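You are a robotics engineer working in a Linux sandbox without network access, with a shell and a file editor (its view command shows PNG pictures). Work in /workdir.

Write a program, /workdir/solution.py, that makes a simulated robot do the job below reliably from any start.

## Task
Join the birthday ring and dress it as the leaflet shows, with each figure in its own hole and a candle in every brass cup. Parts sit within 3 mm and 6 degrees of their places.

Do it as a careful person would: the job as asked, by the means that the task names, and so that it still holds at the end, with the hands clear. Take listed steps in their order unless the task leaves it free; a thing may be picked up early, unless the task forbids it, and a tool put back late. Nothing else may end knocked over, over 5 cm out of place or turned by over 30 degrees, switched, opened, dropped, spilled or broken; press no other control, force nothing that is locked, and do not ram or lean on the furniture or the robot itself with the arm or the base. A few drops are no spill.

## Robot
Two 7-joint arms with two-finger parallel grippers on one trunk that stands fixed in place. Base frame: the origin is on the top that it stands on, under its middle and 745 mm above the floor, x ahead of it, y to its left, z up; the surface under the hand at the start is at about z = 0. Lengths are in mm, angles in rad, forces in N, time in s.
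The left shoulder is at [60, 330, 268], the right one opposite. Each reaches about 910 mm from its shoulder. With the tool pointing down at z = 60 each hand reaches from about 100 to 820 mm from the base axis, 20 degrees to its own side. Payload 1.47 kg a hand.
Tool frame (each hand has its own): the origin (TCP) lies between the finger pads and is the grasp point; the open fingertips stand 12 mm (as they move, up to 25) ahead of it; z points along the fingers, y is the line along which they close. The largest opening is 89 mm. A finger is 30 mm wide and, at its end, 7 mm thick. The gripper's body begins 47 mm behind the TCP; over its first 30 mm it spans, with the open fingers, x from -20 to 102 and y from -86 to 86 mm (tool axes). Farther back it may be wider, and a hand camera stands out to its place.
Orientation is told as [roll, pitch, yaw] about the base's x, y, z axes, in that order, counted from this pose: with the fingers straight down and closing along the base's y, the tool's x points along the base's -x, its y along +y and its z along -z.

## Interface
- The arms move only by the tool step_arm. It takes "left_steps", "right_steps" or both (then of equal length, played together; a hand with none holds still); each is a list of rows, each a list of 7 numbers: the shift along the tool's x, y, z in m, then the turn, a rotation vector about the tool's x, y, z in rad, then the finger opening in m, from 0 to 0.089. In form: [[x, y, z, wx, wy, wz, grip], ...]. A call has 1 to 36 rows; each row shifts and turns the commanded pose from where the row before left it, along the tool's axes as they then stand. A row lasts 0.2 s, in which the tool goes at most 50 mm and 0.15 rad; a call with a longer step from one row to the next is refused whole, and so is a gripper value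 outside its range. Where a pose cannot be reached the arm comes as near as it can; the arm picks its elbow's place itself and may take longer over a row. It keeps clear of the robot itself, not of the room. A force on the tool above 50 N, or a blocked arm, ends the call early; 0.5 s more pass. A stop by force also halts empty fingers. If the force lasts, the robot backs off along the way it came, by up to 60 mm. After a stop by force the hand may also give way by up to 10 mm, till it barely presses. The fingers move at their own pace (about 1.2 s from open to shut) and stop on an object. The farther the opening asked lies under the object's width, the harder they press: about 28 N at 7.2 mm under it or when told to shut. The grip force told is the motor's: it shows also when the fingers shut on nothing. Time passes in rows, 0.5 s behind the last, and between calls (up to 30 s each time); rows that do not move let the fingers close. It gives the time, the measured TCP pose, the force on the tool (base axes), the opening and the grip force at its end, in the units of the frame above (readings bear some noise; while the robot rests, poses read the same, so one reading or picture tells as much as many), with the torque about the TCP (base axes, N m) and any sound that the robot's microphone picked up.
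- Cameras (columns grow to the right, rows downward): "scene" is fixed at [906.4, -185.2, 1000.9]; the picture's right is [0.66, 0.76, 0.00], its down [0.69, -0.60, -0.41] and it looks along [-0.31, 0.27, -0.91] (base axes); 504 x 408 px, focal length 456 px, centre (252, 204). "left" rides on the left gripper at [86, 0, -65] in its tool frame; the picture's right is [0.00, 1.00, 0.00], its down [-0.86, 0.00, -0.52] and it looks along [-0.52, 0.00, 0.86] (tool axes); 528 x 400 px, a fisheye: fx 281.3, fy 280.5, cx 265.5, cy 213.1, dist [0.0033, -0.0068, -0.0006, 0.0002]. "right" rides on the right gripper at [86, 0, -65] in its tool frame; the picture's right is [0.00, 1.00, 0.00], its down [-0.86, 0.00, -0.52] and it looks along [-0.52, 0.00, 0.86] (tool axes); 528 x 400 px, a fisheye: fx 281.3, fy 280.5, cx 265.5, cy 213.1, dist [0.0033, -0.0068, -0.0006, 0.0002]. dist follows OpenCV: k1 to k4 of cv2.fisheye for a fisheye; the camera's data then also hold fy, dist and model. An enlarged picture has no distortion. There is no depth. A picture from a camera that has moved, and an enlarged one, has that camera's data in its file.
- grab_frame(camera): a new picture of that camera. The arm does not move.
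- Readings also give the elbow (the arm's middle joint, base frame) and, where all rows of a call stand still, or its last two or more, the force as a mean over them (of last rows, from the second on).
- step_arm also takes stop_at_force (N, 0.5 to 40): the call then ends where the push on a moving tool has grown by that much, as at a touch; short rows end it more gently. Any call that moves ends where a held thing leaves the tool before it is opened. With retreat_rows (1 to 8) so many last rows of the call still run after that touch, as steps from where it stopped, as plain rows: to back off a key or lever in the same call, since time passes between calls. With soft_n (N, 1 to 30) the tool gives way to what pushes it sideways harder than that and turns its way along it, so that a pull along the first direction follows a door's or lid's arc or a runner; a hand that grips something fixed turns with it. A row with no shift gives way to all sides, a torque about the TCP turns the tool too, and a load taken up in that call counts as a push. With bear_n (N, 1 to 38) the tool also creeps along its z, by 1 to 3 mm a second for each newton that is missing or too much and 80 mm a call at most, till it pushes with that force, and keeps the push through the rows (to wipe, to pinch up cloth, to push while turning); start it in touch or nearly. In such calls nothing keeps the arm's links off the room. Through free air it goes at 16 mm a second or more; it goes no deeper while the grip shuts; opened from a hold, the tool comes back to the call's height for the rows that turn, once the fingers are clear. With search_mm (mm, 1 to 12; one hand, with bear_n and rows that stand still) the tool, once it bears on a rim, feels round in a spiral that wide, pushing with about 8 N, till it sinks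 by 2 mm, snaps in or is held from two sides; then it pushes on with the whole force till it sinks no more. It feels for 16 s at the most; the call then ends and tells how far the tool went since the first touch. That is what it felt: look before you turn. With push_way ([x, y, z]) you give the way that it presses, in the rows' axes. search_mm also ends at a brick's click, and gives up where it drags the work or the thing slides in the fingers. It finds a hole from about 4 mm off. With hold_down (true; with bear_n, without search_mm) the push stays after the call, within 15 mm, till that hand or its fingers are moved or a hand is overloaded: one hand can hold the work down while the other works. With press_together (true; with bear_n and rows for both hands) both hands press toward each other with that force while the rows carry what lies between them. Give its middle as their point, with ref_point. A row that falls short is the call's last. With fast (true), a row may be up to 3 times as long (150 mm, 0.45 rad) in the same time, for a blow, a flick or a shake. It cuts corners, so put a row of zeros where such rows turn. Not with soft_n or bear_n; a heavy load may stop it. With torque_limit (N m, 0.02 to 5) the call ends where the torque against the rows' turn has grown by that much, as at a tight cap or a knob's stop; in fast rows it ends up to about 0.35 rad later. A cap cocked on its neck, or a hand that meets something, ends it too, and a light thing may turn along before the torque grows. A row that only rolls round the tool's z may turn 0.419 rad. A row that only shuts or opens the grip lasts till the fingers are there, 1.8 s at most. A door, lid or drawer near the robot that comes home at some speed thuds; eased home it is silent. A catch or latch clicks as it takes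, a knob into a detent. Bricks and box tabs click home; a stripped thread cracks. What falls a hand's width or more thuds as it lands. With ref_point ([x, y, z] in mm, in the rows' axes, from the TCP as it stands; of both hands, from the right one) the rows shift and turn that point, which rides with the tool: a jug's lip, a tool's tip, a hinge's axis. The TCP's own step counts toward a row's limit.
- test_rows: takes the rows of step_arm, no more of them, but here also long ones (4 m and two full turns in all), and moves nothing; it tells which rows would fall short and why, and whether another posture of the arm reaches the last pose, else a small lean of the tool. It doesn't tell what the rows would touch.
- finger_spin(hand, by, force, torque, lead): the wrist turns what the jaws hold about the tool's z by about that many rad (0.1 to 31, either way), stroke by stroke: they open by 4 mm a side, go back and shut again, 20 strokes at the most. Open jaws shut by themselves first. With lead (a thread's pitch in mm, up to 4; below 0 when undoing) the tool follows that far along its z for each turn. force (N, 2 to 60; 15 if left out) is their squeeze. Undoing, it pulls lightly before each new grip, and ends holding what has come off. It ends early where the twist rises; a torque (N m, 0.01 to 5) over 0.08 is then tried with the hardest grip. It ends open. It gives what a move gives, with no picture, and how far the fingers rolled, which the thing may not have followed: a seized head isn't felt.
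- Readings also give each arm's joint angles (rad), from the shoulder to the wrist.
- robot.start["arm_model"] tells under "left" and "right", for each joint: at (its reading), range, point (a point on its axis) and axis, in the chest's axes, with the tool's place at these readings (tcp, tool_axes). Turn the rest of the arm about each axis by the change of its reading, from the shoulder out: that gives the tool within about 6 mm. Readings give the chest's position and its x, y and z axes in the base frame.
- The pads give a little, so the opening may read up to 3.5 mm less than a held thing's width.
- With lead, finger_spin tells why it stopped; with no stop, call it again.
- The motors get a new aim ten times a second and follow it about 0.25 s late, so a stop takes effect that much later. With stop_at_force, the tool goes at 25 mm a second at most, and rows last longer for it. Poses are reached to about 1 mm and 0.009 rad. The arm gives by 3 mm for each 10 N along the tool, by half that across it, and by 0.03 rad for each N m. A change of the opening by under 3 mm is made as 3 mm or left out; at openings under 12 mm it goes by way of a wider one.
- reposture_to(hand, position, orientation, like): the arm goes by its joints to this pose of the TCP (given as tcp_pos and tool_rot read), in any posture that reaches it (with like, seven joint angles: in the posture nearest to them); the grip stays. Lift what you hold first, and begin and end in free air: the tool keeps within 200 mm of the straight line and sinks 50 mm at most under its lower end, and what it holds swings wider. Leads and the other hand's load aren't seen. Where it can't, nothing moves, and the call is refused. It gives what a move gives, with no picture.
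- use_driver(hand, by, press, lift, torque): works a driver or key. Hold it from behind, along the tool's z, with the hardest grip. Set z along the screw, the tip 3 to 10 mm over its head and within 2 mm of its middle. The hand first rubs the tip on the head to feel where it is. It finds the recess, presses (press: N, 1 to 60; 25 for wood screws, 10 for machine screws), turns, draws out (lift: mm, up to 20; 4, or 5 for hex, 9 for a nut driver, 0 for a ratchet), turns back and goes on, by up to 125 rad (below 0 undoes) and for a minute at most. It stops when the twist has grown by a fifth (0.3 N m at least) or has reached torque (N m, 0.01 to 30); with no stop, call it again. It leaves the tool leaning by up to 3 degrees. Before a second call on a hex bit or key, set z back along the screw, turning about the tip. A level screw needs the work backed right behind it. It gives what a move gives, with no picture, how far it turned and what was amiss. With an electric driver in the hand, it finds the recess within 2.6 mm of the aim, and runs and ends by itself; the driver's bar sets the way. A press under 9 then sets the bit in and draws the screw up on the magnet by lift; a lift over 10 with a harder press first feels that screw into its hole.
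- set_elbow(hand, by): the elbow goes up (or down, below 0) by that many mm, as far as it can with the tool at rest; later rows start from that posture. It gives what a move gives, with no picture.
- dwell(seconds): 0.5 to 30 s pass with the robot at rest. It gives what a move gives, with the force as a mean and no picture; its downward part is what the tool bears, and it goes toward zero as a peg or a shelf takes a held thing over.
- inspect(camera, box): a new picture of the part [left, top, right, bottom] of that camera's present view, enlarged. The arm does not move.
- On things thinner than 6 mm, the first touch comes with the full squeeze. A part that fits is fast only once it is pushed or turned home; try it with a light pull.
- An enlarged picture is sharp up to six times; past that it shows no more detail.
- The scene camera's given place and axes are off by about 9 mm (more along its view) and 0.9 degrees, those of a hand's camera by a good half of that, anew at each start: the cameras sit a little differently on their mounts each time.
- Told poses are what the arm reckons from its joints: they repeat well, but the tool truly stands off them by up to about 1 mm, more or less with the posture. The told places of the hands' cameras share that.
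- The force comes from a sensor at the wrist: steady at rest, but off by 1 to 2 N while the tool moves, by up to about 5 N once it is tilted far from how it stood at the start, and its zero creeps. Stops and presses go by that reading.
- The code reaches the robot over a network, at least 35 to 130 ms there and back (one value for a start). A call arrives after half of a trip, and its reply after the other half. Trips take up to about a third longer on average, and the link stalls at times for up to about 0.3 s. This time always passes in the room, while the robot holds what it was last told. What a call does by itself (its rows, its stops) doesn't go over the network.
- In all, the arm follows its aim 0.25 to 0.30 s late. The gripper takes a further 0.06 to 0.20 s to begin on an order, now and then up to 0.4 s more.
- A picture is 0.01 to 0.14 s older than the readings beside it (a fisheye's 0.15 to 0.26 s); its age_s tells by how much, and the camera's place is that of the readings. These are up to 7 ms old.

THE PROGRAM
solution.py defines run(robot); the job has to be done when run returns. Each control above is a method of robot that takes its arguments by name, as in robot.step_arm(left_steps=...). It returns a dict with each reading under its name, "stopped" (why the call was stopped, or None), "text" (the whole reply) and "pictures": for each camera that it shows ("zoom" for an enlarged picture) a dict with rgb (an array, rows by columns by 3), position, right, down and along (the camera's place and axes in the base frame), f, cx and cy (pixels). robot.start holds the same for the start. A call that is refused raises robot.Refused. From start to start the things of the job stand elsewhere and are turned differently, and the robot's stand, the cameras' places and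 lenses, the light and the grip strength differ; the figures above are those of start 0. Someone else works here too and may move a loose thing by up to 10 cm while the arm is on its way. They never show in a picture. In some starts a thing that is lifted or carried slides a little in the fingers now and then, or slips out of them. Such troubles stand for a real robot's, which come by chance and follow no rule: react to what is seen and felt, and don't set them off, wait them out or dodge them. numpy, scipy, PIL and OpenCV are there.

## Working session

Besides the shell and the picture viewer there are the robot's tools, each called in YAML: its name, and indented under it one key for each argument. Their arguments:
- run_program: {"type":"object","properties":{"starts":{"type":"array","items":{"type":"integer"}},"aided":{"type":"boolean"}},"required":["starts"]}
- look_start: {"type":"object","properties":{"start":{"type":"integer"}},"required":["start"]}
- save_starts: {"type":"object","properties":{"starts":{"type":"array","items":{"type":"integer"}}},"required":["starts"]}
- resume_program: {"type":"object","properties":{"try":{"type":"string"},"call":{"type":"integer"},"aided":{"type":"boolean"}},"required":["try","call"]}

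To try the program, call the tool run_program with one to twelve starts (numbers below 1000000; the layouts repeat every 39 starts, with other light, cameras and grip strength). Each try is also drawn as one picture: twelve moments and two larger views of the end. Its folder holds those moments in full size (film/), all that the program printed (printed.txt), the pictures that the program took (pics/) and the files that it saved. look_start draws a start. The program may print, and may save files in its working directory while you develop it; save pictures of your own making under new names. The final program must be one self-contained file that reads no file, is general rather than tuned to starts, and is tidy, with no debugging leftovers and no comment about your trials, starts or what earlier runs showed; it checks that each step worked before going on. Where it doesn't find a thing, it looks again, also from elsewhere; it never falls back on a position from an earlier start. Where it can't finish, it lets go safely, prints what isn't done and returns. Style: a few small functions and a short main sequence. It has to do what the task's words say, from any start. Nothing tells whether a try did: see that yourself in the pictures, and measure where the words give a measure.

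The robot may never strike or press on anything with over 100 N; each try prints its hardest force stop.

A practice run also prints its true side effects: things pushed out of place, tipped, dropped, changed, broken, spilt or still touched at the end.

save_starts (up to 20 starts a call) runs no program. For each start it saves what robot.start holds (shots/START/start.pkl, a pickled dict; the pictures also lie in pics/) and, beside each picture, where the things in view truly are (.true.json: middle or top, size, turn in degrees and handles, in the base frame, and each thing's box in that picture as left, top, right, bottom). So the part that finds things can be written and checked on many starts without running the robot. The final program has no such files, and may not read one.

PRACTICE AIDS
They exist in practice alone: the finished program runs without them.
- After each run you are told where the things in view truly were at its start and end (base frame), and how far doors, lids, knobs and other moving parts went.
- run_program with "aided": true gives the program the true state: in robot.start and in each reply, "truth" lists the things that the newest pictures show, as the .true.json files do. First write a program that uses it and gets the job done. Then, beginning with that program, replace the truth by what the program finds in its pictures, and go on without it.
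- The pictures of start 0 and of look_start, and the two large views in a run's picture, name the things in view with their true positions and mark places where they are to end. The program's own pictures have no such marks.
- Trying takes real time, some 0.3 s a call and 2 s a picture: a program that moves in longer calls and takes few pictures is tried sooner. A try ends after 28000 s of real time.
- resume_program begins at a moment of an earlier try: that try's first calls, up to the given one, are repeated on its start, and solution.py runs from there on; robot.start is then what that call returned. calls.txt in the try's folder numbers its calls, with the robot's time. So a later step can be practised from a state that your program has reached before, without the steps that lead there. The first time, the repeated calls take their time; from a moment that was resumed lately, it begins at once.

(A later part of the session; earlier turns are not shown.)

View /workdir/tmp/a.png

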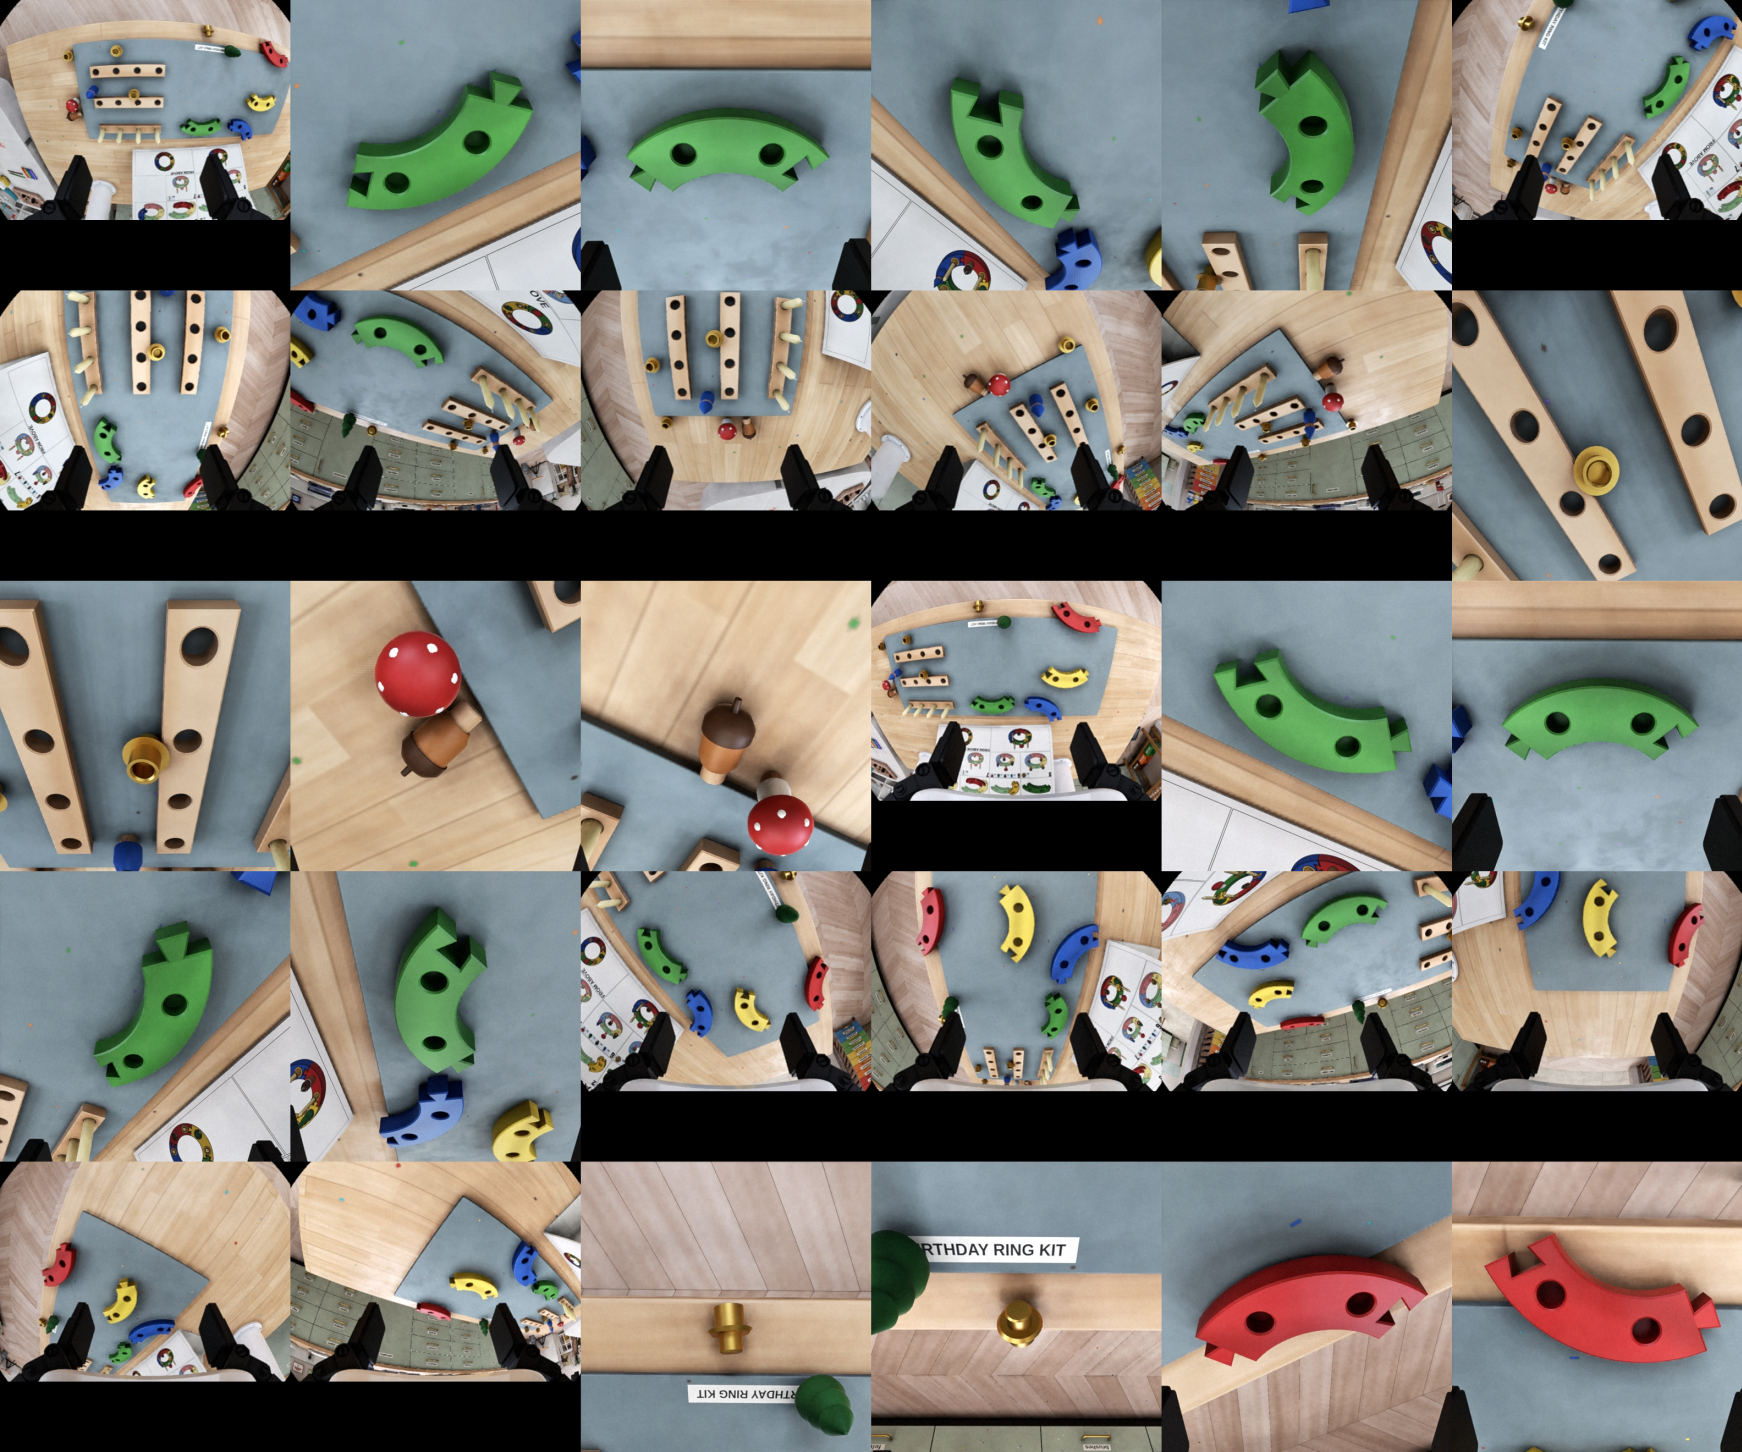

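run_program:
  starts: [1,4,7,13,20,26,27,32,38]
  aided: true

```text
start 1: the program ran to its end; ended at 153 s after 64 calls; force stops 0; side effects: none; picture: runs/015_start1/film.png
truly, at the start (base frame, mm): yellow ring quarter middle [469.0, -215.0, 19.0], turned 90.0 degrees; red ring quarter middle [600.0, -296.0, 19.0], turned 125.0 degrees; blue ring quarter middle [374.0, -215.0, 19.0], turned 90.0 degrees; brass candle cup middle [626.0, -170.0, 23.0], turned 0.0 degrees; brass candle cup middle [508.0, 249.0, 23.0], turned 101.0 degrees; brass candle cup middle [511.0, 382.0, 14.0], turned 93.0 degrees; brass candle cup middle [409.0, 395.0, 13.0], turned 38.0 degrees; birthday candle middle [370.0, 144.0, 49.0], turned 90.0 degrees; birthday candle middle [370.0, 198.0, 49.0], turned 90.0 degrees; birthday candle middle [370.0, 252.0, 49.0], turned 90.0 degrees; birthday candle middle [370.0, 306.0, 49.0], turned 90.0 degrees; turned toadstool figure middle [460.0, 252.0, 40.0], turned 90.0 degrees; turned fir figure middle [627.0, 70.0, 44.0], turned -101.0 degrees; turned acorn figure middle [427.0, 314.0, 39.0], turned 157.0 degrees; turned gnome figure middle [487.0, 330.0, 45.0], turned 100.0 degrees; birthday ring leaflet middle [181.0, -41.0, 133.0], turned 97.0 degrees
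truly, at the end (base frame, mm): yellow ring quarter middle [469.0, -215.0, 19.0], turned 90.0 degrees; red ring quarter middle [600.0, -296.0, 19.0], turned 125.0 degrees; blue ring quarter middle [374.0, -215.0, 19.0], turned 90.0 degrees; brass candle cup middle [626.0, -170.0, 23.0], turned 0.0 degrees; brass candle cup middle [508.0, 249.0, 23.0], turned 101.0 degrees; brass candle cup middle [511.0, 382.0, 14.0], turned 93.0 degrees; brass candle cup middle [409.0, 395.0, 13.0], turned 38.0 degrees; birthday candle middle [370.0, 144.0, 49.0], turned 90.0 degrees; birthday candle middle [370.0, 198.0, 49.0], turned 90.0 degrees; birthday candle middle [370.0, 252.0, 49.0], turned 90.0 degrees; birthday candle middle [370.0, 306.0, 49.0], turned 90.0 degrees; turned toadstool figure middle [460.0, 252.0, 40.0], turned 90.0 degrees; turned fir figure middle [627.0, 70.0, 44.0], turned -101.0 degrees; turned acorn figure middle [427.0, 314.0, 39.0], turned 157.0 degrees; turned gnome figure middle [487.0, 330.0, 45.0], turned 100.0 degrees

start 4: the program ran to its end; ended at 169 s after 77 calls; force stops 0; side effects: none; picture: runs/015_start4/film.png
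truly, at the start (base frame, mm): yellow ring quarter middle [618.0, -384.0, 19.0], turned 105.0 degrees; red ring quarter middle [734.0, -362.0, 18.0], turned -92.0 degrees; blue ring quarter middle [474.0, -365.0, 19.0], turned 90.0 degrees; brass candle cup middle [676.0, -60.0, 23.0], turned 7.0 degrees; brass candle cup middle [625.0, 116.0, 24.0], turned 1.0 degrees; brass candle cup middle [560.0, 243.0, 14.0], turned -40.0 degrees; brass candle cup middle [702.0, 57.0, 23.0], turned -105.0 degrees; birthday candle middle [470.0, -6.0, 49.0], turned 90.0 degrees; birthday candle middle [470.0, 48.0, 49.0], turned 90.0 degrees; birthday candle middle [470.0, 102.0, 49.0], turned 90.0 degrees; birthday candle middle [470.0, 156.0, 49.0], turned 90.0 degrees; turned toadstool figure middle [560.0, 102.0, 40.0], turned 90.0 degrees; turned fir figure middle [489.0, -256.0, 44.0], turned 156.0 degrees; turned acorn figure middle [497.0, 209.0, 39.0], turned -178.0 degrees; turned gnome figure middle [733.0, 167.0, 17.0], turned -123.0 degrees; birthday ring leaflet middle [287.0, -168.0, 133.0], turned 87.0 degrees
truly, at the end (base frame, mm): yellow ring quarter middle [618.0, -384.0, 19.0], turned 105.0 degrees; red ring quarter middle [734.0, -362.0, 18.0], turned -92.0 degrees; blue ring quarter middle [474.0, -365.0, 19.0], turned 90.0 degrees; brass candle cup middle [676.0, -60.0, 23.0], turned 7.0 degrees; brass candle cup middle [625.0, 116.0, 24.0], turned 1.0 degrees; brass candle cup middle [560.0, 243.0, 14.0], turned -40.0 degrees; brass candle cup middle [702.0, 57.0, 23.0], turned -105.0 degrees; birthday candle middle [470.0, -6.0, 49.0], turned 90.0 degrees; birthday candle middle [470.0, 48.0, 49.0], turned 90.0 degrees; birthday candle middle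 [470.0, 102.0, 49.0], turned 90.0 degrees; birthday candle middle [470.0, 156.0, 49.0], turned 90.0 degrees; turned toadstool figure middle [560.0, 102.0, 40.0], turned 90.0 degrees; turned fir figure middle [489.0, -256.0, 44.0], turned 156.0 degrees; turned acorn figure middle [497.0, 209.0, 39.0], turned -178.0 degrees; turned gnome figure middle [733.0, 167.0, 17.0], turned -123.0 degrees

start 7: the program ran to its end; ended at 174 s after 75 calls; force stops 0; side effects: none; picture: runs/015_start7/film.png
truly, at the start (base frame, mm): yellow ring quarter middle [579.0, -303.0, 19.0], turned 97.0 degrees; red ring quarter middle [721.0, -24.0, 19.0], turned -125.0 degrees; blue ring quarter middle [436.0, -242.0, 19.0], turned -99.0 degrees; brass candle cup middle [744.0, 133.0, 13.0], turned 81.0 degrees; brass candle cup middle [699.0, 247.0, 23.0], turned 71.0 degrees; brass candle cup middle [681.0, 303.0, 23.0], turned 100.0 degrees; brass candle cup middle [570.0, 332.0, 24.0], turned 168.0 degrees; birthday candle middle [470.0, 144.0, 49.0], turned 90.0 degrees; birthday candle middle [470.0, 198.0, 49.0], turned 90.0 degrees; birthday candle middle [470.0, 252.0, 49.0], turned 90.0 degrees; birthday candle middle [470.0, 306.0, 49.0], turned 90.0 degrees; turned toadstool figure middle [486.0, 364.0, 38.0], turned -27.0 degrees; turned fir figure middle [624.0, 91.0, 23.0], turned 46.0 degrees; turned acorn figure middle [633.0, 378.0, 30.0], turned 58.0 degrees; turned gnome figure middle [566.0, 403.0, 36.0], turned -76.0 degrees; birthday ring leaflet middle [285.0, 0.0, 133.0], turned 90.0 degrees
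truly, at the end (base frame, mm): yellow ring quarter middle [579.0, -303.0, 19.0], turned 97.0 degrees; red ring quarter middle [721.0, -24.0, 19.0], turned -125.0 degrees; blue ring quarter middle [436.0, -242.0, 19.0], turned -99.0 degrees; brass candle cup middle [744.0, 133.0, 13.0], turned 81.0 degrees; brass candle cup middle [699.0, 247.0, 23.0], turned 71.0 degrees; brass candle cup middle [681.0, 303.0, 23.0], turned 100.0 degrees; brass candle cup middle [570.0, 332.0, 24.0], turned 168.0 degrees; birthday candle middle [470.0, 144.0, 49.0], turned 90.0 degrees; birthday candle middle [470.0, 198.0, 49.0], turned 90.0 degrees; birthday candle middle [470.0, 252.0, 49.0], turned 90.0 degrees; birthday candle middle [470.0, 306.0, 49.0], turned 90.0 degrees; turned toadstool figure middle [486.0, 364.0, 38.0], turned -27.0 degrees; turned fir figure middle [624.0, 91.0, 23.0], turned 46.0 degrees; turned acorn figure middle [633.0, 378.0, 30.0], turned 58.0 degrees; turned gnome figure middle [566.0, 403.0, 36.0], turned -76.0 degrees

start 13: the program ran to its end; ended at 154 s after 64 calls; force stops 0; side effects: none; picture: runs/015_start13/film.png
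truly, at the start (base frame, mm): yellow ring quarter middle [469.0, -265.0, 19.0], turned 90.0 degrees; red ring quarter middle [610.0, -240.0, 19.0], turned 35.0 degrees; blue ring quarter middle [364.0, -324.0, 19.0], turned 69.0 degrees; brass candle cup middle [626.0, 85.0, 23.0], turned -31.0 degrees; brass candle cup middle [506.0, 145.0, 23.0], turned 121.0 degrees; brass candle cup middle [601.0, 259.0, 23.0], turned 111.0 degrees; brass candle cup middle [597.0, 319.0, 23.0], turned -98.0 degrees; birthday candle middle [370.0, 94.0, 49.0], turned 90.0 degrees; birthday candle middle [370.0, 148.0, 49.0], turned 90.0 degrees; birthday candle middle [370.0, 202.0, 49.0], turned 90.0 degrees; birthday candle middle [370.0, 256.0, 49.0], turned 90.0 degrees; turned toadstool figure middle [410.0, 348.0, 29.0], turned 113.0 degrees; turned fir figure middle [287.0, 53.0, 28.0], turned 96.0 degrees; turned acorn figure middle [493.0, 291.0, 39.0], turned -93.0 degrees; turned gnome figure middle [408.0, 146.0, 45.0], turned 92.0 degrees; green ring quarter middle [375.0, -50.0, 19.0], turned 90.0 degrees
truly, at the end (base frame, mm): yellow ring quarter middle [469.0, -265.0, 19.0], turned 90.0 degrees; red ring quarter middle [610.0, -240.0, 19.0], turned 35.0 degrees; blue ring quarter middle [364.0, -324.0, 19.0], turned 69.0 degrees; brass candle cup middle [626.0, 85.0, 23.0], turned -31.0 degrees; brass candle cup middle [506.0, 145.0, 23.0], turned 121.0 degrees; brass candle cup middle [601.0, 259.0, 23.0], turned 111.0 degrees; brass candle cup middle [597.0, 319.0, 23.0], turned -98.0 degrees; birthday candle middle [370.0, 94.0, 49.0], turned 90.0 degrees; birthday candle middle [370.0, 148.0, 49.0], turned 90.0 degrees; birthday candle middle [370.0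, 202.0, 49.0], turned 90.0 degrees; birthday candle middle [370.0, 256.0, 49.0], turned 90.0 degrees; turned toadstool figure middle [410.0, 348.0, 29.0], turned 113.0 degrees; turned fir figure middle [291.0, 52.0, 29.0], turned 91.0 degrees; turned acorn figure middle [493.0, 291.0, 39.0], turned -93.0 degrees; turned gnome figure middle [408.0, 146.0, 45.0], turned 92.0 degrees

start 20: the program crashed; ended at 35 s after 14 calls; force stops 0; side effects: none; picture: runs/015_start20/film.png
truly, at the start (base frame, mm): yellow ring quarter middle [698.0, -457.0, 19.0], turned 41.0 degrees; red ring quarter middle [706.0, -266.0, 19.0], turned 48.0 degrees; blue ring quarter middle [472.0, -338.0, 19.0], turned 60.0 degrees; brass candle cup middle [763.0, -145.0, 14.0], turned 68.0 degrees; brass candle cup middle [687.0, 250.0, 14.0], turned 26.0 degrees; brass candle cup middle [696.0, 49.0, 23.0], turned 168.0 degrees; brass candle cup middle [596.0, 229.0, 14.0], turned -52.0 degrees; birthday candle middle [470.0, -6.0, 49.0], turned 90.0 degrees; birthday candle middle [470.0, 48.0, 49.0], turned 90.0 degrees; birthday candle middle [470.0, 102.0, 49.0], turned 90.0 degrees; birthday candle middle [470.0, 156.0, 49.0], turned 90.0 degrees; turned toadstool figure middle [594.0, 135.0, 38.0], turned 124.0 degrees; turned fir figure middle [587.0, 25.0, 31.0], turned -121.0 degrees; turned acorn figure middle [698.0, 102.0, 39.0], turned -48.0 degrees; turned gnome figure middle [528.0, 270.0, 12.0], turned 163.0 degrees; birthday ring leaflet middle [278.0, -117.0, 133.0], turned 93.0 degrees
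truly, at the end (base frame, mm): yellow ring quarter middle [698.0, -457.0, 19.0], turned 41.0 degrees; red ring quarter middle [706.0, -266.0, 19.0], turned 48.0 degrees; blue ring quarter middle [472.0, -338.0, 19.0], turned 60.0 degrees; brass candle cup middle [763.0, -145.0, 14.0], turned 68.0 degrees; brass candle cup middle [687.0, 250.0, 14.0], turned 26.0 degrees; brass candle cup middle [696.0, 49.0, 23.0], turned 168.0 degrees; brass candle cup middle [596.0, 229.0, 14.0], turned -52.0 degrees; birthday candle middle [470.0, -6.0, 49.0], turned 90.0 degrees; birthday candle middle [470.0, 48.0, 49.0], turned 90.0 degrees; birthday candle middle [470.0, 102.0, 49.0], turned 90.0 degrees; birthday candle middle [470.0, 156.0, 49.0], turned 90.0 degrees; turned toadstool figure middle [594.0, 135.0, 38.0], turned 124.0 degrees; turned fir figure middle [587.0, 25.0, 31.0], turned -121.0 degrees; turned acorn figure middle [698.0, 102.0, 39.0], turned -48.0 degrees; turned gnome figure middle [528.0, 270.0, 12.0], turned 163.0 degrees; green ring quarter middle [475.0, -150.0, 19.0], turned 90.0 degrees
Traceback (most recent call last):
  File "solution.py", line 490, in run
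    a.travel(p,H); a.hold_still(); V.append(keep('green',snap(a,G,90)))
    ~~~~~~~~^^^^^
  File "solution.py", line 352, in travel
    raise Setback(f"the {self.side} hand did not get there: {stopped}")
<run_path>.Setback: the left hand did not get there: None

start 26: the program ran to its end; ended at 157 s after 70 calls; force stops 0; side effects: none; picture: runs/015_start26/film.png
truly, at the start (base frame, mm): yellow ring quarter middle [469.0, -265.0, 19.0], turned 90.0 degrees; red ring quarter middle [598.0, -309.0, 19.0], turned -81.0 degrees; blue ring quarter middle [341.0, -365.0, 19.0], turned -41.0 degrees; brass candle cup middle [640.0, -116.0, 14.0], turned 11.0 degrees; brass candle cup middle [397.0, 329.0, 14.0], turned -137.0 degrees; brass candle cup middle [459.0, 333.0, 14.0], turned 97.0 degrees; brass candle cup middle [593.0, 336.0, 14.0], turned 123.0 degrees; birthday candle middle [370.0, 94.0, 49.0], turned 90.0 degrees; birthday candle middle [369.0, 147.0, 49.0], turned 91.0 degrees; birthday candle middle [370.0, 202.0, 49.0], turned 90.0 degrees; birthday candle middle [370.0, 256.0, 49.0], turned 90.0 degrees; turned toadstool figure middle [504.0, 184.0, 38.0], turned 179.0 degrees; turned fir figure middle [481.0, 60.0, 44.0], turned 125.0 degrees; turned acorn figure middle [419.0, 224.0, 39.0], turned 68.0 degrees; turned gnome figure middle [395.0, 159.0, 29.0], turned -1.0 degrees; birthday ring leaflet middle [185.0, -36.0, 133.0], turned 85.0 degrees
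truly, at the end (base frame, mm): yellow ring quarter middle [469.0, -265.0, 19.0], turned 90.0 degrees; red ring quarter middle [598.0, -309.0, 19.0], turned -81.0 degrees; blue ring quarter middle [341.0, -365.0, 19.0], turned -41.0 degrees; brass candle cup middle [640.0, -116.0, 14.0], turned 11.0 degrees; brass candle cup middle [397.0, 329.0, 14.0], turned -137.0 degrees; brass candle cup middle [459.0, 333.0, 14.0], turned 97.0 degrees; brass candle cup middle [593.0, 336.0, 14.0], turned 123.0 degrees; birthday candle middle [370.0, 94.0, 49.0], turned 90.0 degrees; birthday candle middle [369.0, 147.0, 49.0], turned 91.0 degrees; birthday candle middle [370.0, 202.0, 49.0], turned 90.0 degrees; birthday candle middle [370.0, 256.0, 49.0], turned 90.0 degrees; turned toadstool figure middle [504.0, 184.0, 38.0], turned 179.0 degrees; turned fir figure middle [481.0, 60.0, 44.0], turned 125.0 degrees; turned acorn figure middle [419.0, 224.0, 39.0], turned 68.0 degrees; turned gnome figure middle [395.0, 159.0, 29.0], turned -1.0 degrees

start 27: the program ran to its end; ended at 156 s after 69 calls; force stops 0; side effects: none; picture: runs/015_start27/film.png
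truly, at the start (base frame, mm): yellow ring quarter middle [569.0, -165.0, 19.0], turned 90.0 degrees; red ring quarter middle [700.0, -73.0, 19.0], turned -150.0 degrees; blue ring quarter middle [459.0, -191.0, 19.0], turned -107.0 degrees; brass candle cup middle [718.0, 406.0, 23.0], turned -47.0 degrees; brass candle cup middle [618.0, 337.0, 23.0], turned -84.0 degrees; brass candle cup middle [555.0, 432.0, 14.0], turned -65.0 degrees; brass candle cup middle [703.0, 256.0, 23.0], turned -159.0 degrees; birthday candle middle [470.0, 194.0, 49.0], turned 90.0 degrees; birthday candle middle [470.0, 248.0, 49.0], turned 90.0 degrees; birthday candle middle [470.0, 302.0, 49.0], turned 90.0 degrees; birthday candle middle [470.0, 356.0, 49.0], turned 90.0 degrees; turned toadstool figure middle [638.0, 450.0, 29.0], turned 50.0 degrees; turned fir figure middle [360.0, 334.0, 14.0], turned 73.0 degrees; turned acorn figure middle [492.0, 391.0, 39.0], turned 8.0 degrees; turned gnome figure middle [562.0, 414.0, 34.0], turned 141.0 degrees; birthday ring leaflet middle [290.0, 54.0, 133.0], turned 88.0 degrees
truly, at the end (base frame, mm): yellow ring quarter middle [569.0, -165.0, 19.0], turned 90.0 degrees; red ring quarter middle [700.0, -73.0, 19.0], turned -150.0 degrees; blue ring quarter middle [459.0, -191.0, 19.0], turned -107.0 degrees; brass candle cup middle [718.0, 406.0, 23.0], turned -47.0 degrees; brass candle cup middle [618.0, 337.0, 23.0], turned -84.0 degrees; brass candle cup middle [555.0, 432.0, 14.0], turned -65.0 degrees; brass candle cup middle [703.0, 256.0, 23.0], turned -159.0 degrees; birthday candle middle [470.0, 194.0, 49.0], turned 90.0 degrees; birthday candle middle [470.0, 248.0, 49.0], turned 90.0 degrees; birthday candle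 middle [470.0, 302.0, 49.0], turned 90.0 degrees; birthday candle middle [470.0, 356.0, 49.0], turned 90.0 degrees; turned toadstool figure middle [638.0, 450.0, 29.0], turned 50.0 degrees; turned fir figure middle [360.0, 334.0, 14.0], turned 73.0 degrees; turned acorn figure middle [492.0, 391.0, 39.0], turned 8.0 degrees; turned gnome figure middle [562.0, 414.0, 34.0], turned 141.0 degrees

start 32: the program ran to its end; ended at 154 s after 64 calls; force stops 0; side effects: none; picture: runs/015_start32/film.png
truly, at the start (base frame, mm): yellow ring quarter middle [449.0, -295.0, 19.0], turned 21.0 degrees; red ring quarter middle [673.0, -294.0, 19.0], turned -38.0 degrees; blue ring quarter middle [633.0, -54.0, 19.0], turned -150.0 degrees; brass candle cup middle [655.0, 209.0, 23.0], turned -104.0 degrees; brass candle cup middle [461.0, 156.0, 23.0], turned 90.0 degrees; brass candle cup middle [539.0, 309.0, 23.0], turned 102.0 degrees; brass candle cup middle [447.0, 311.0, 23.0], turned -64.0 degrees; birthday candle middle [420.0, 94.0, 49.0], turned 90.0 degrees; birthday candle middle [420.0, 148.0, 49.0], turned 90.0 degrees; birthday candle middle [420.0, 202.0, 49.0], turned 90.0 degrees; birthday candle middle [420.0, 256.0, 49.0], turned 90.0 degrees; turned toadstool figure middle [554.0, 233.0, 38.0], turned -22.0 degrees; turned fir figure middle [333.0, -202.0, 26.0], turned 110.0 degrees; turned acorn figure middle [648.0, 289.0, 39.0], turned 6.0 degrees; turned gnome figure middle [544.0, 148.0, 45.0], turned 62.0 degrees; birthday ring leaflet middle [230.0, -32.0, 133.0], turned 90.0 degrees
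truly, at the end (base frame, mm): yellow ring quarter middle [449.0, -295.0, 19.0], turned 21.0 degrees; red ring quarter middle [673.0, -294.0, 19.0], turned -38.0 degrees; blue ring quarter middle [633.0, -54.0, 19.0], turned -150.0 degrees; brass candle cup middle [655.0, 209.0, 23.0], turned -104.0 degrees; brass candle cup middle [461.0, 156.0, 23.0], turned 90.0 degrees; brass candle cup middle [539.0, 309.0, 23.0], turned 102.0 degrees; brass candle cup middle [447.0, 311.0, 23.0], turned -64.0 degrees; birthday candle middle [420.0, 94.0, 49.0], turned 90.0 degrees; birthday candle middle [420.0, 148.0, 49.0], turned 90.0 degrees; birthday candle middle [420.0, 202.0, 49.0], turned 90.0 degrees; birthday candle middle [420.0, 256.0, 49.0], turned 90.0 degrees; turned toadstool figure middle [554.0, 233.0, 38.0], turned -22.0 degrees; turned fir figure middle [333.0, -202.0, 26.0], turned 110.0 degrees; turned acorn figure middle [648.0, 289.0, 39.0], turned 6.0 degrees; turned gnome figure middle [544.0, 148.0, 45.0], turned 62.0 degrees

start 38: the program ran to its end; ended at 175 s after 77 calls; force stops 0; side effects: none; picture: runs/015_start38/film.png
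truly, at the start (base frame, mm): yellow ring quarter middle [604.0, -308.0, 19.0], turned -112.0 degrees; red ring quarter middle [634.0, -108.0, 18.0], turned -109.0 degrees; blue ring quarter middle [386.0, -267.0, 19.0], turned 14.0 degrees; brass candle cup middle [488.0, 52.0, 23.0], turned 153.0 degrees; brass candle cup middle [550.0, 198.0, 25.0], turned 90.0 degrees; brass candle cup middle [414.0, 302.0, 23.0], turned -104.0 degrees; brass candle cup middle [524.0, 254.0, 24.0], turned 154.0 degrees; birthday candle middle [370.0, 144.0, 49.0], turned 90.0 degrees; birthday candle middle [370.0, 198.0, 49.0], turned 90.0 degrees; birthday candle middle [370.0, 252.0, 49.0], turned 90.0 degrees; birthday candle middle [370.0, 306.0, 49.0], turned 90.0 degrees; turned toadstool figure middle [460.0, 252.0, 40.0], turned 90.0 degrees; turned fir figure middle [614.0, 256.0, 44.0], turned -135.0 degrees; turned acorn figure middle [545.0, 361.0, 39.0], turned 126.0 degrees; turned gnome figure middle [473.0, 430.0, 12.0], turned 88.0 degrees; birthday ring leaflet middle [191.0, 42.0, 133.0], turned 91.0 degrees
truly, at the end (base frame, mm): yellow ring quarter middle [604.0, -308.0, 19.0], turned -112.0 degrees; red ring quarter middle [634.0, -108.0, 18.0], turned -109.0 degrees; blue ring quarter middle [386.0, -267.0, 19.0], turned 14.0 degrees; brass candle cup middle [488.0, 52.0, 23.0], turned 153.0 degrees; brass candle cup middle [550.0, 198.0, 25.0], turned 90.0 degrees; brass candle cup middle [414.0, 302.0, 23.0], turned -104.0 degrees; brass candle cup middle [524.0, 254.0, 24.0], turned 154.0 degrees; birthday candle middle [370.0, 144.0, 49.0], turned 90.0 degrees; birthday candle middle [370.0, 198.0, 49.0], turned 90.0 degrees; birthday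 candle middle [370.0, 252.0, 49.0], turned 90.0 degrees; birthday candle middle [370.0, 306.0, 49.0], turned 90.0 degrees; turned toadstool figure middle [460.0, 252.0, 40.0], turned 90.0 degrees; turned fir figure middle [614.0, 256.0, 44.0], turned -135.0 degrees; turned acorn figure middle [545.0, 361.0, 39.0], turned 126.0 degrees; turned gnome figure middle [473.0, 430.0, 12.0], turned 88.0 degrees
```

```bash
cd /workdir; grep -c none runs/015*/log.txt
```

```text
runs/015_start1/log.txt:0
runs/015_start13/log.txt:0
runs/015_start20/log.txt:0
runs/015_start26/log.txt:0
runs/015_start27/log.txt:0
runs/015_start32/log.txt:0
runs/015_start38/log.txt:0
runs/015_start4/log.txt:0
runs/015_start7/log.txt:0
```

```bash
cd /workdir && cat runs/015_start20/log.txt | cut -c1-120; tail -4 runs/015_start20/calls.txt; ls runs/015_start20/film
```

```text
over left 19.7 [601. 129. 338.] [ 0.2  0.4  0.3  1.2 -0.1  1.5  0.4]
green left 23.5 [ 436. -127.  261.] [ 0.5  0.4  0.5  1.4 -0.2  1.3  0.5]
green left 29.9 [ 461. -149.  149.] [ 0.3  0.6  0.8  1.7 -0.9  1.  -1.7]
11 29.9 s step_arm
12 29.9 s inspect
13 34.1 s step_arm
14 35.2 s step_arm
00_0s.png
01_7s.png
02_7s.png
03_15s.png
04_15s.png
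05_20s.png
06_20s.png
07_29s.png
08_29s.png
09_34s.png
10_34s.png
11_35s.png
```

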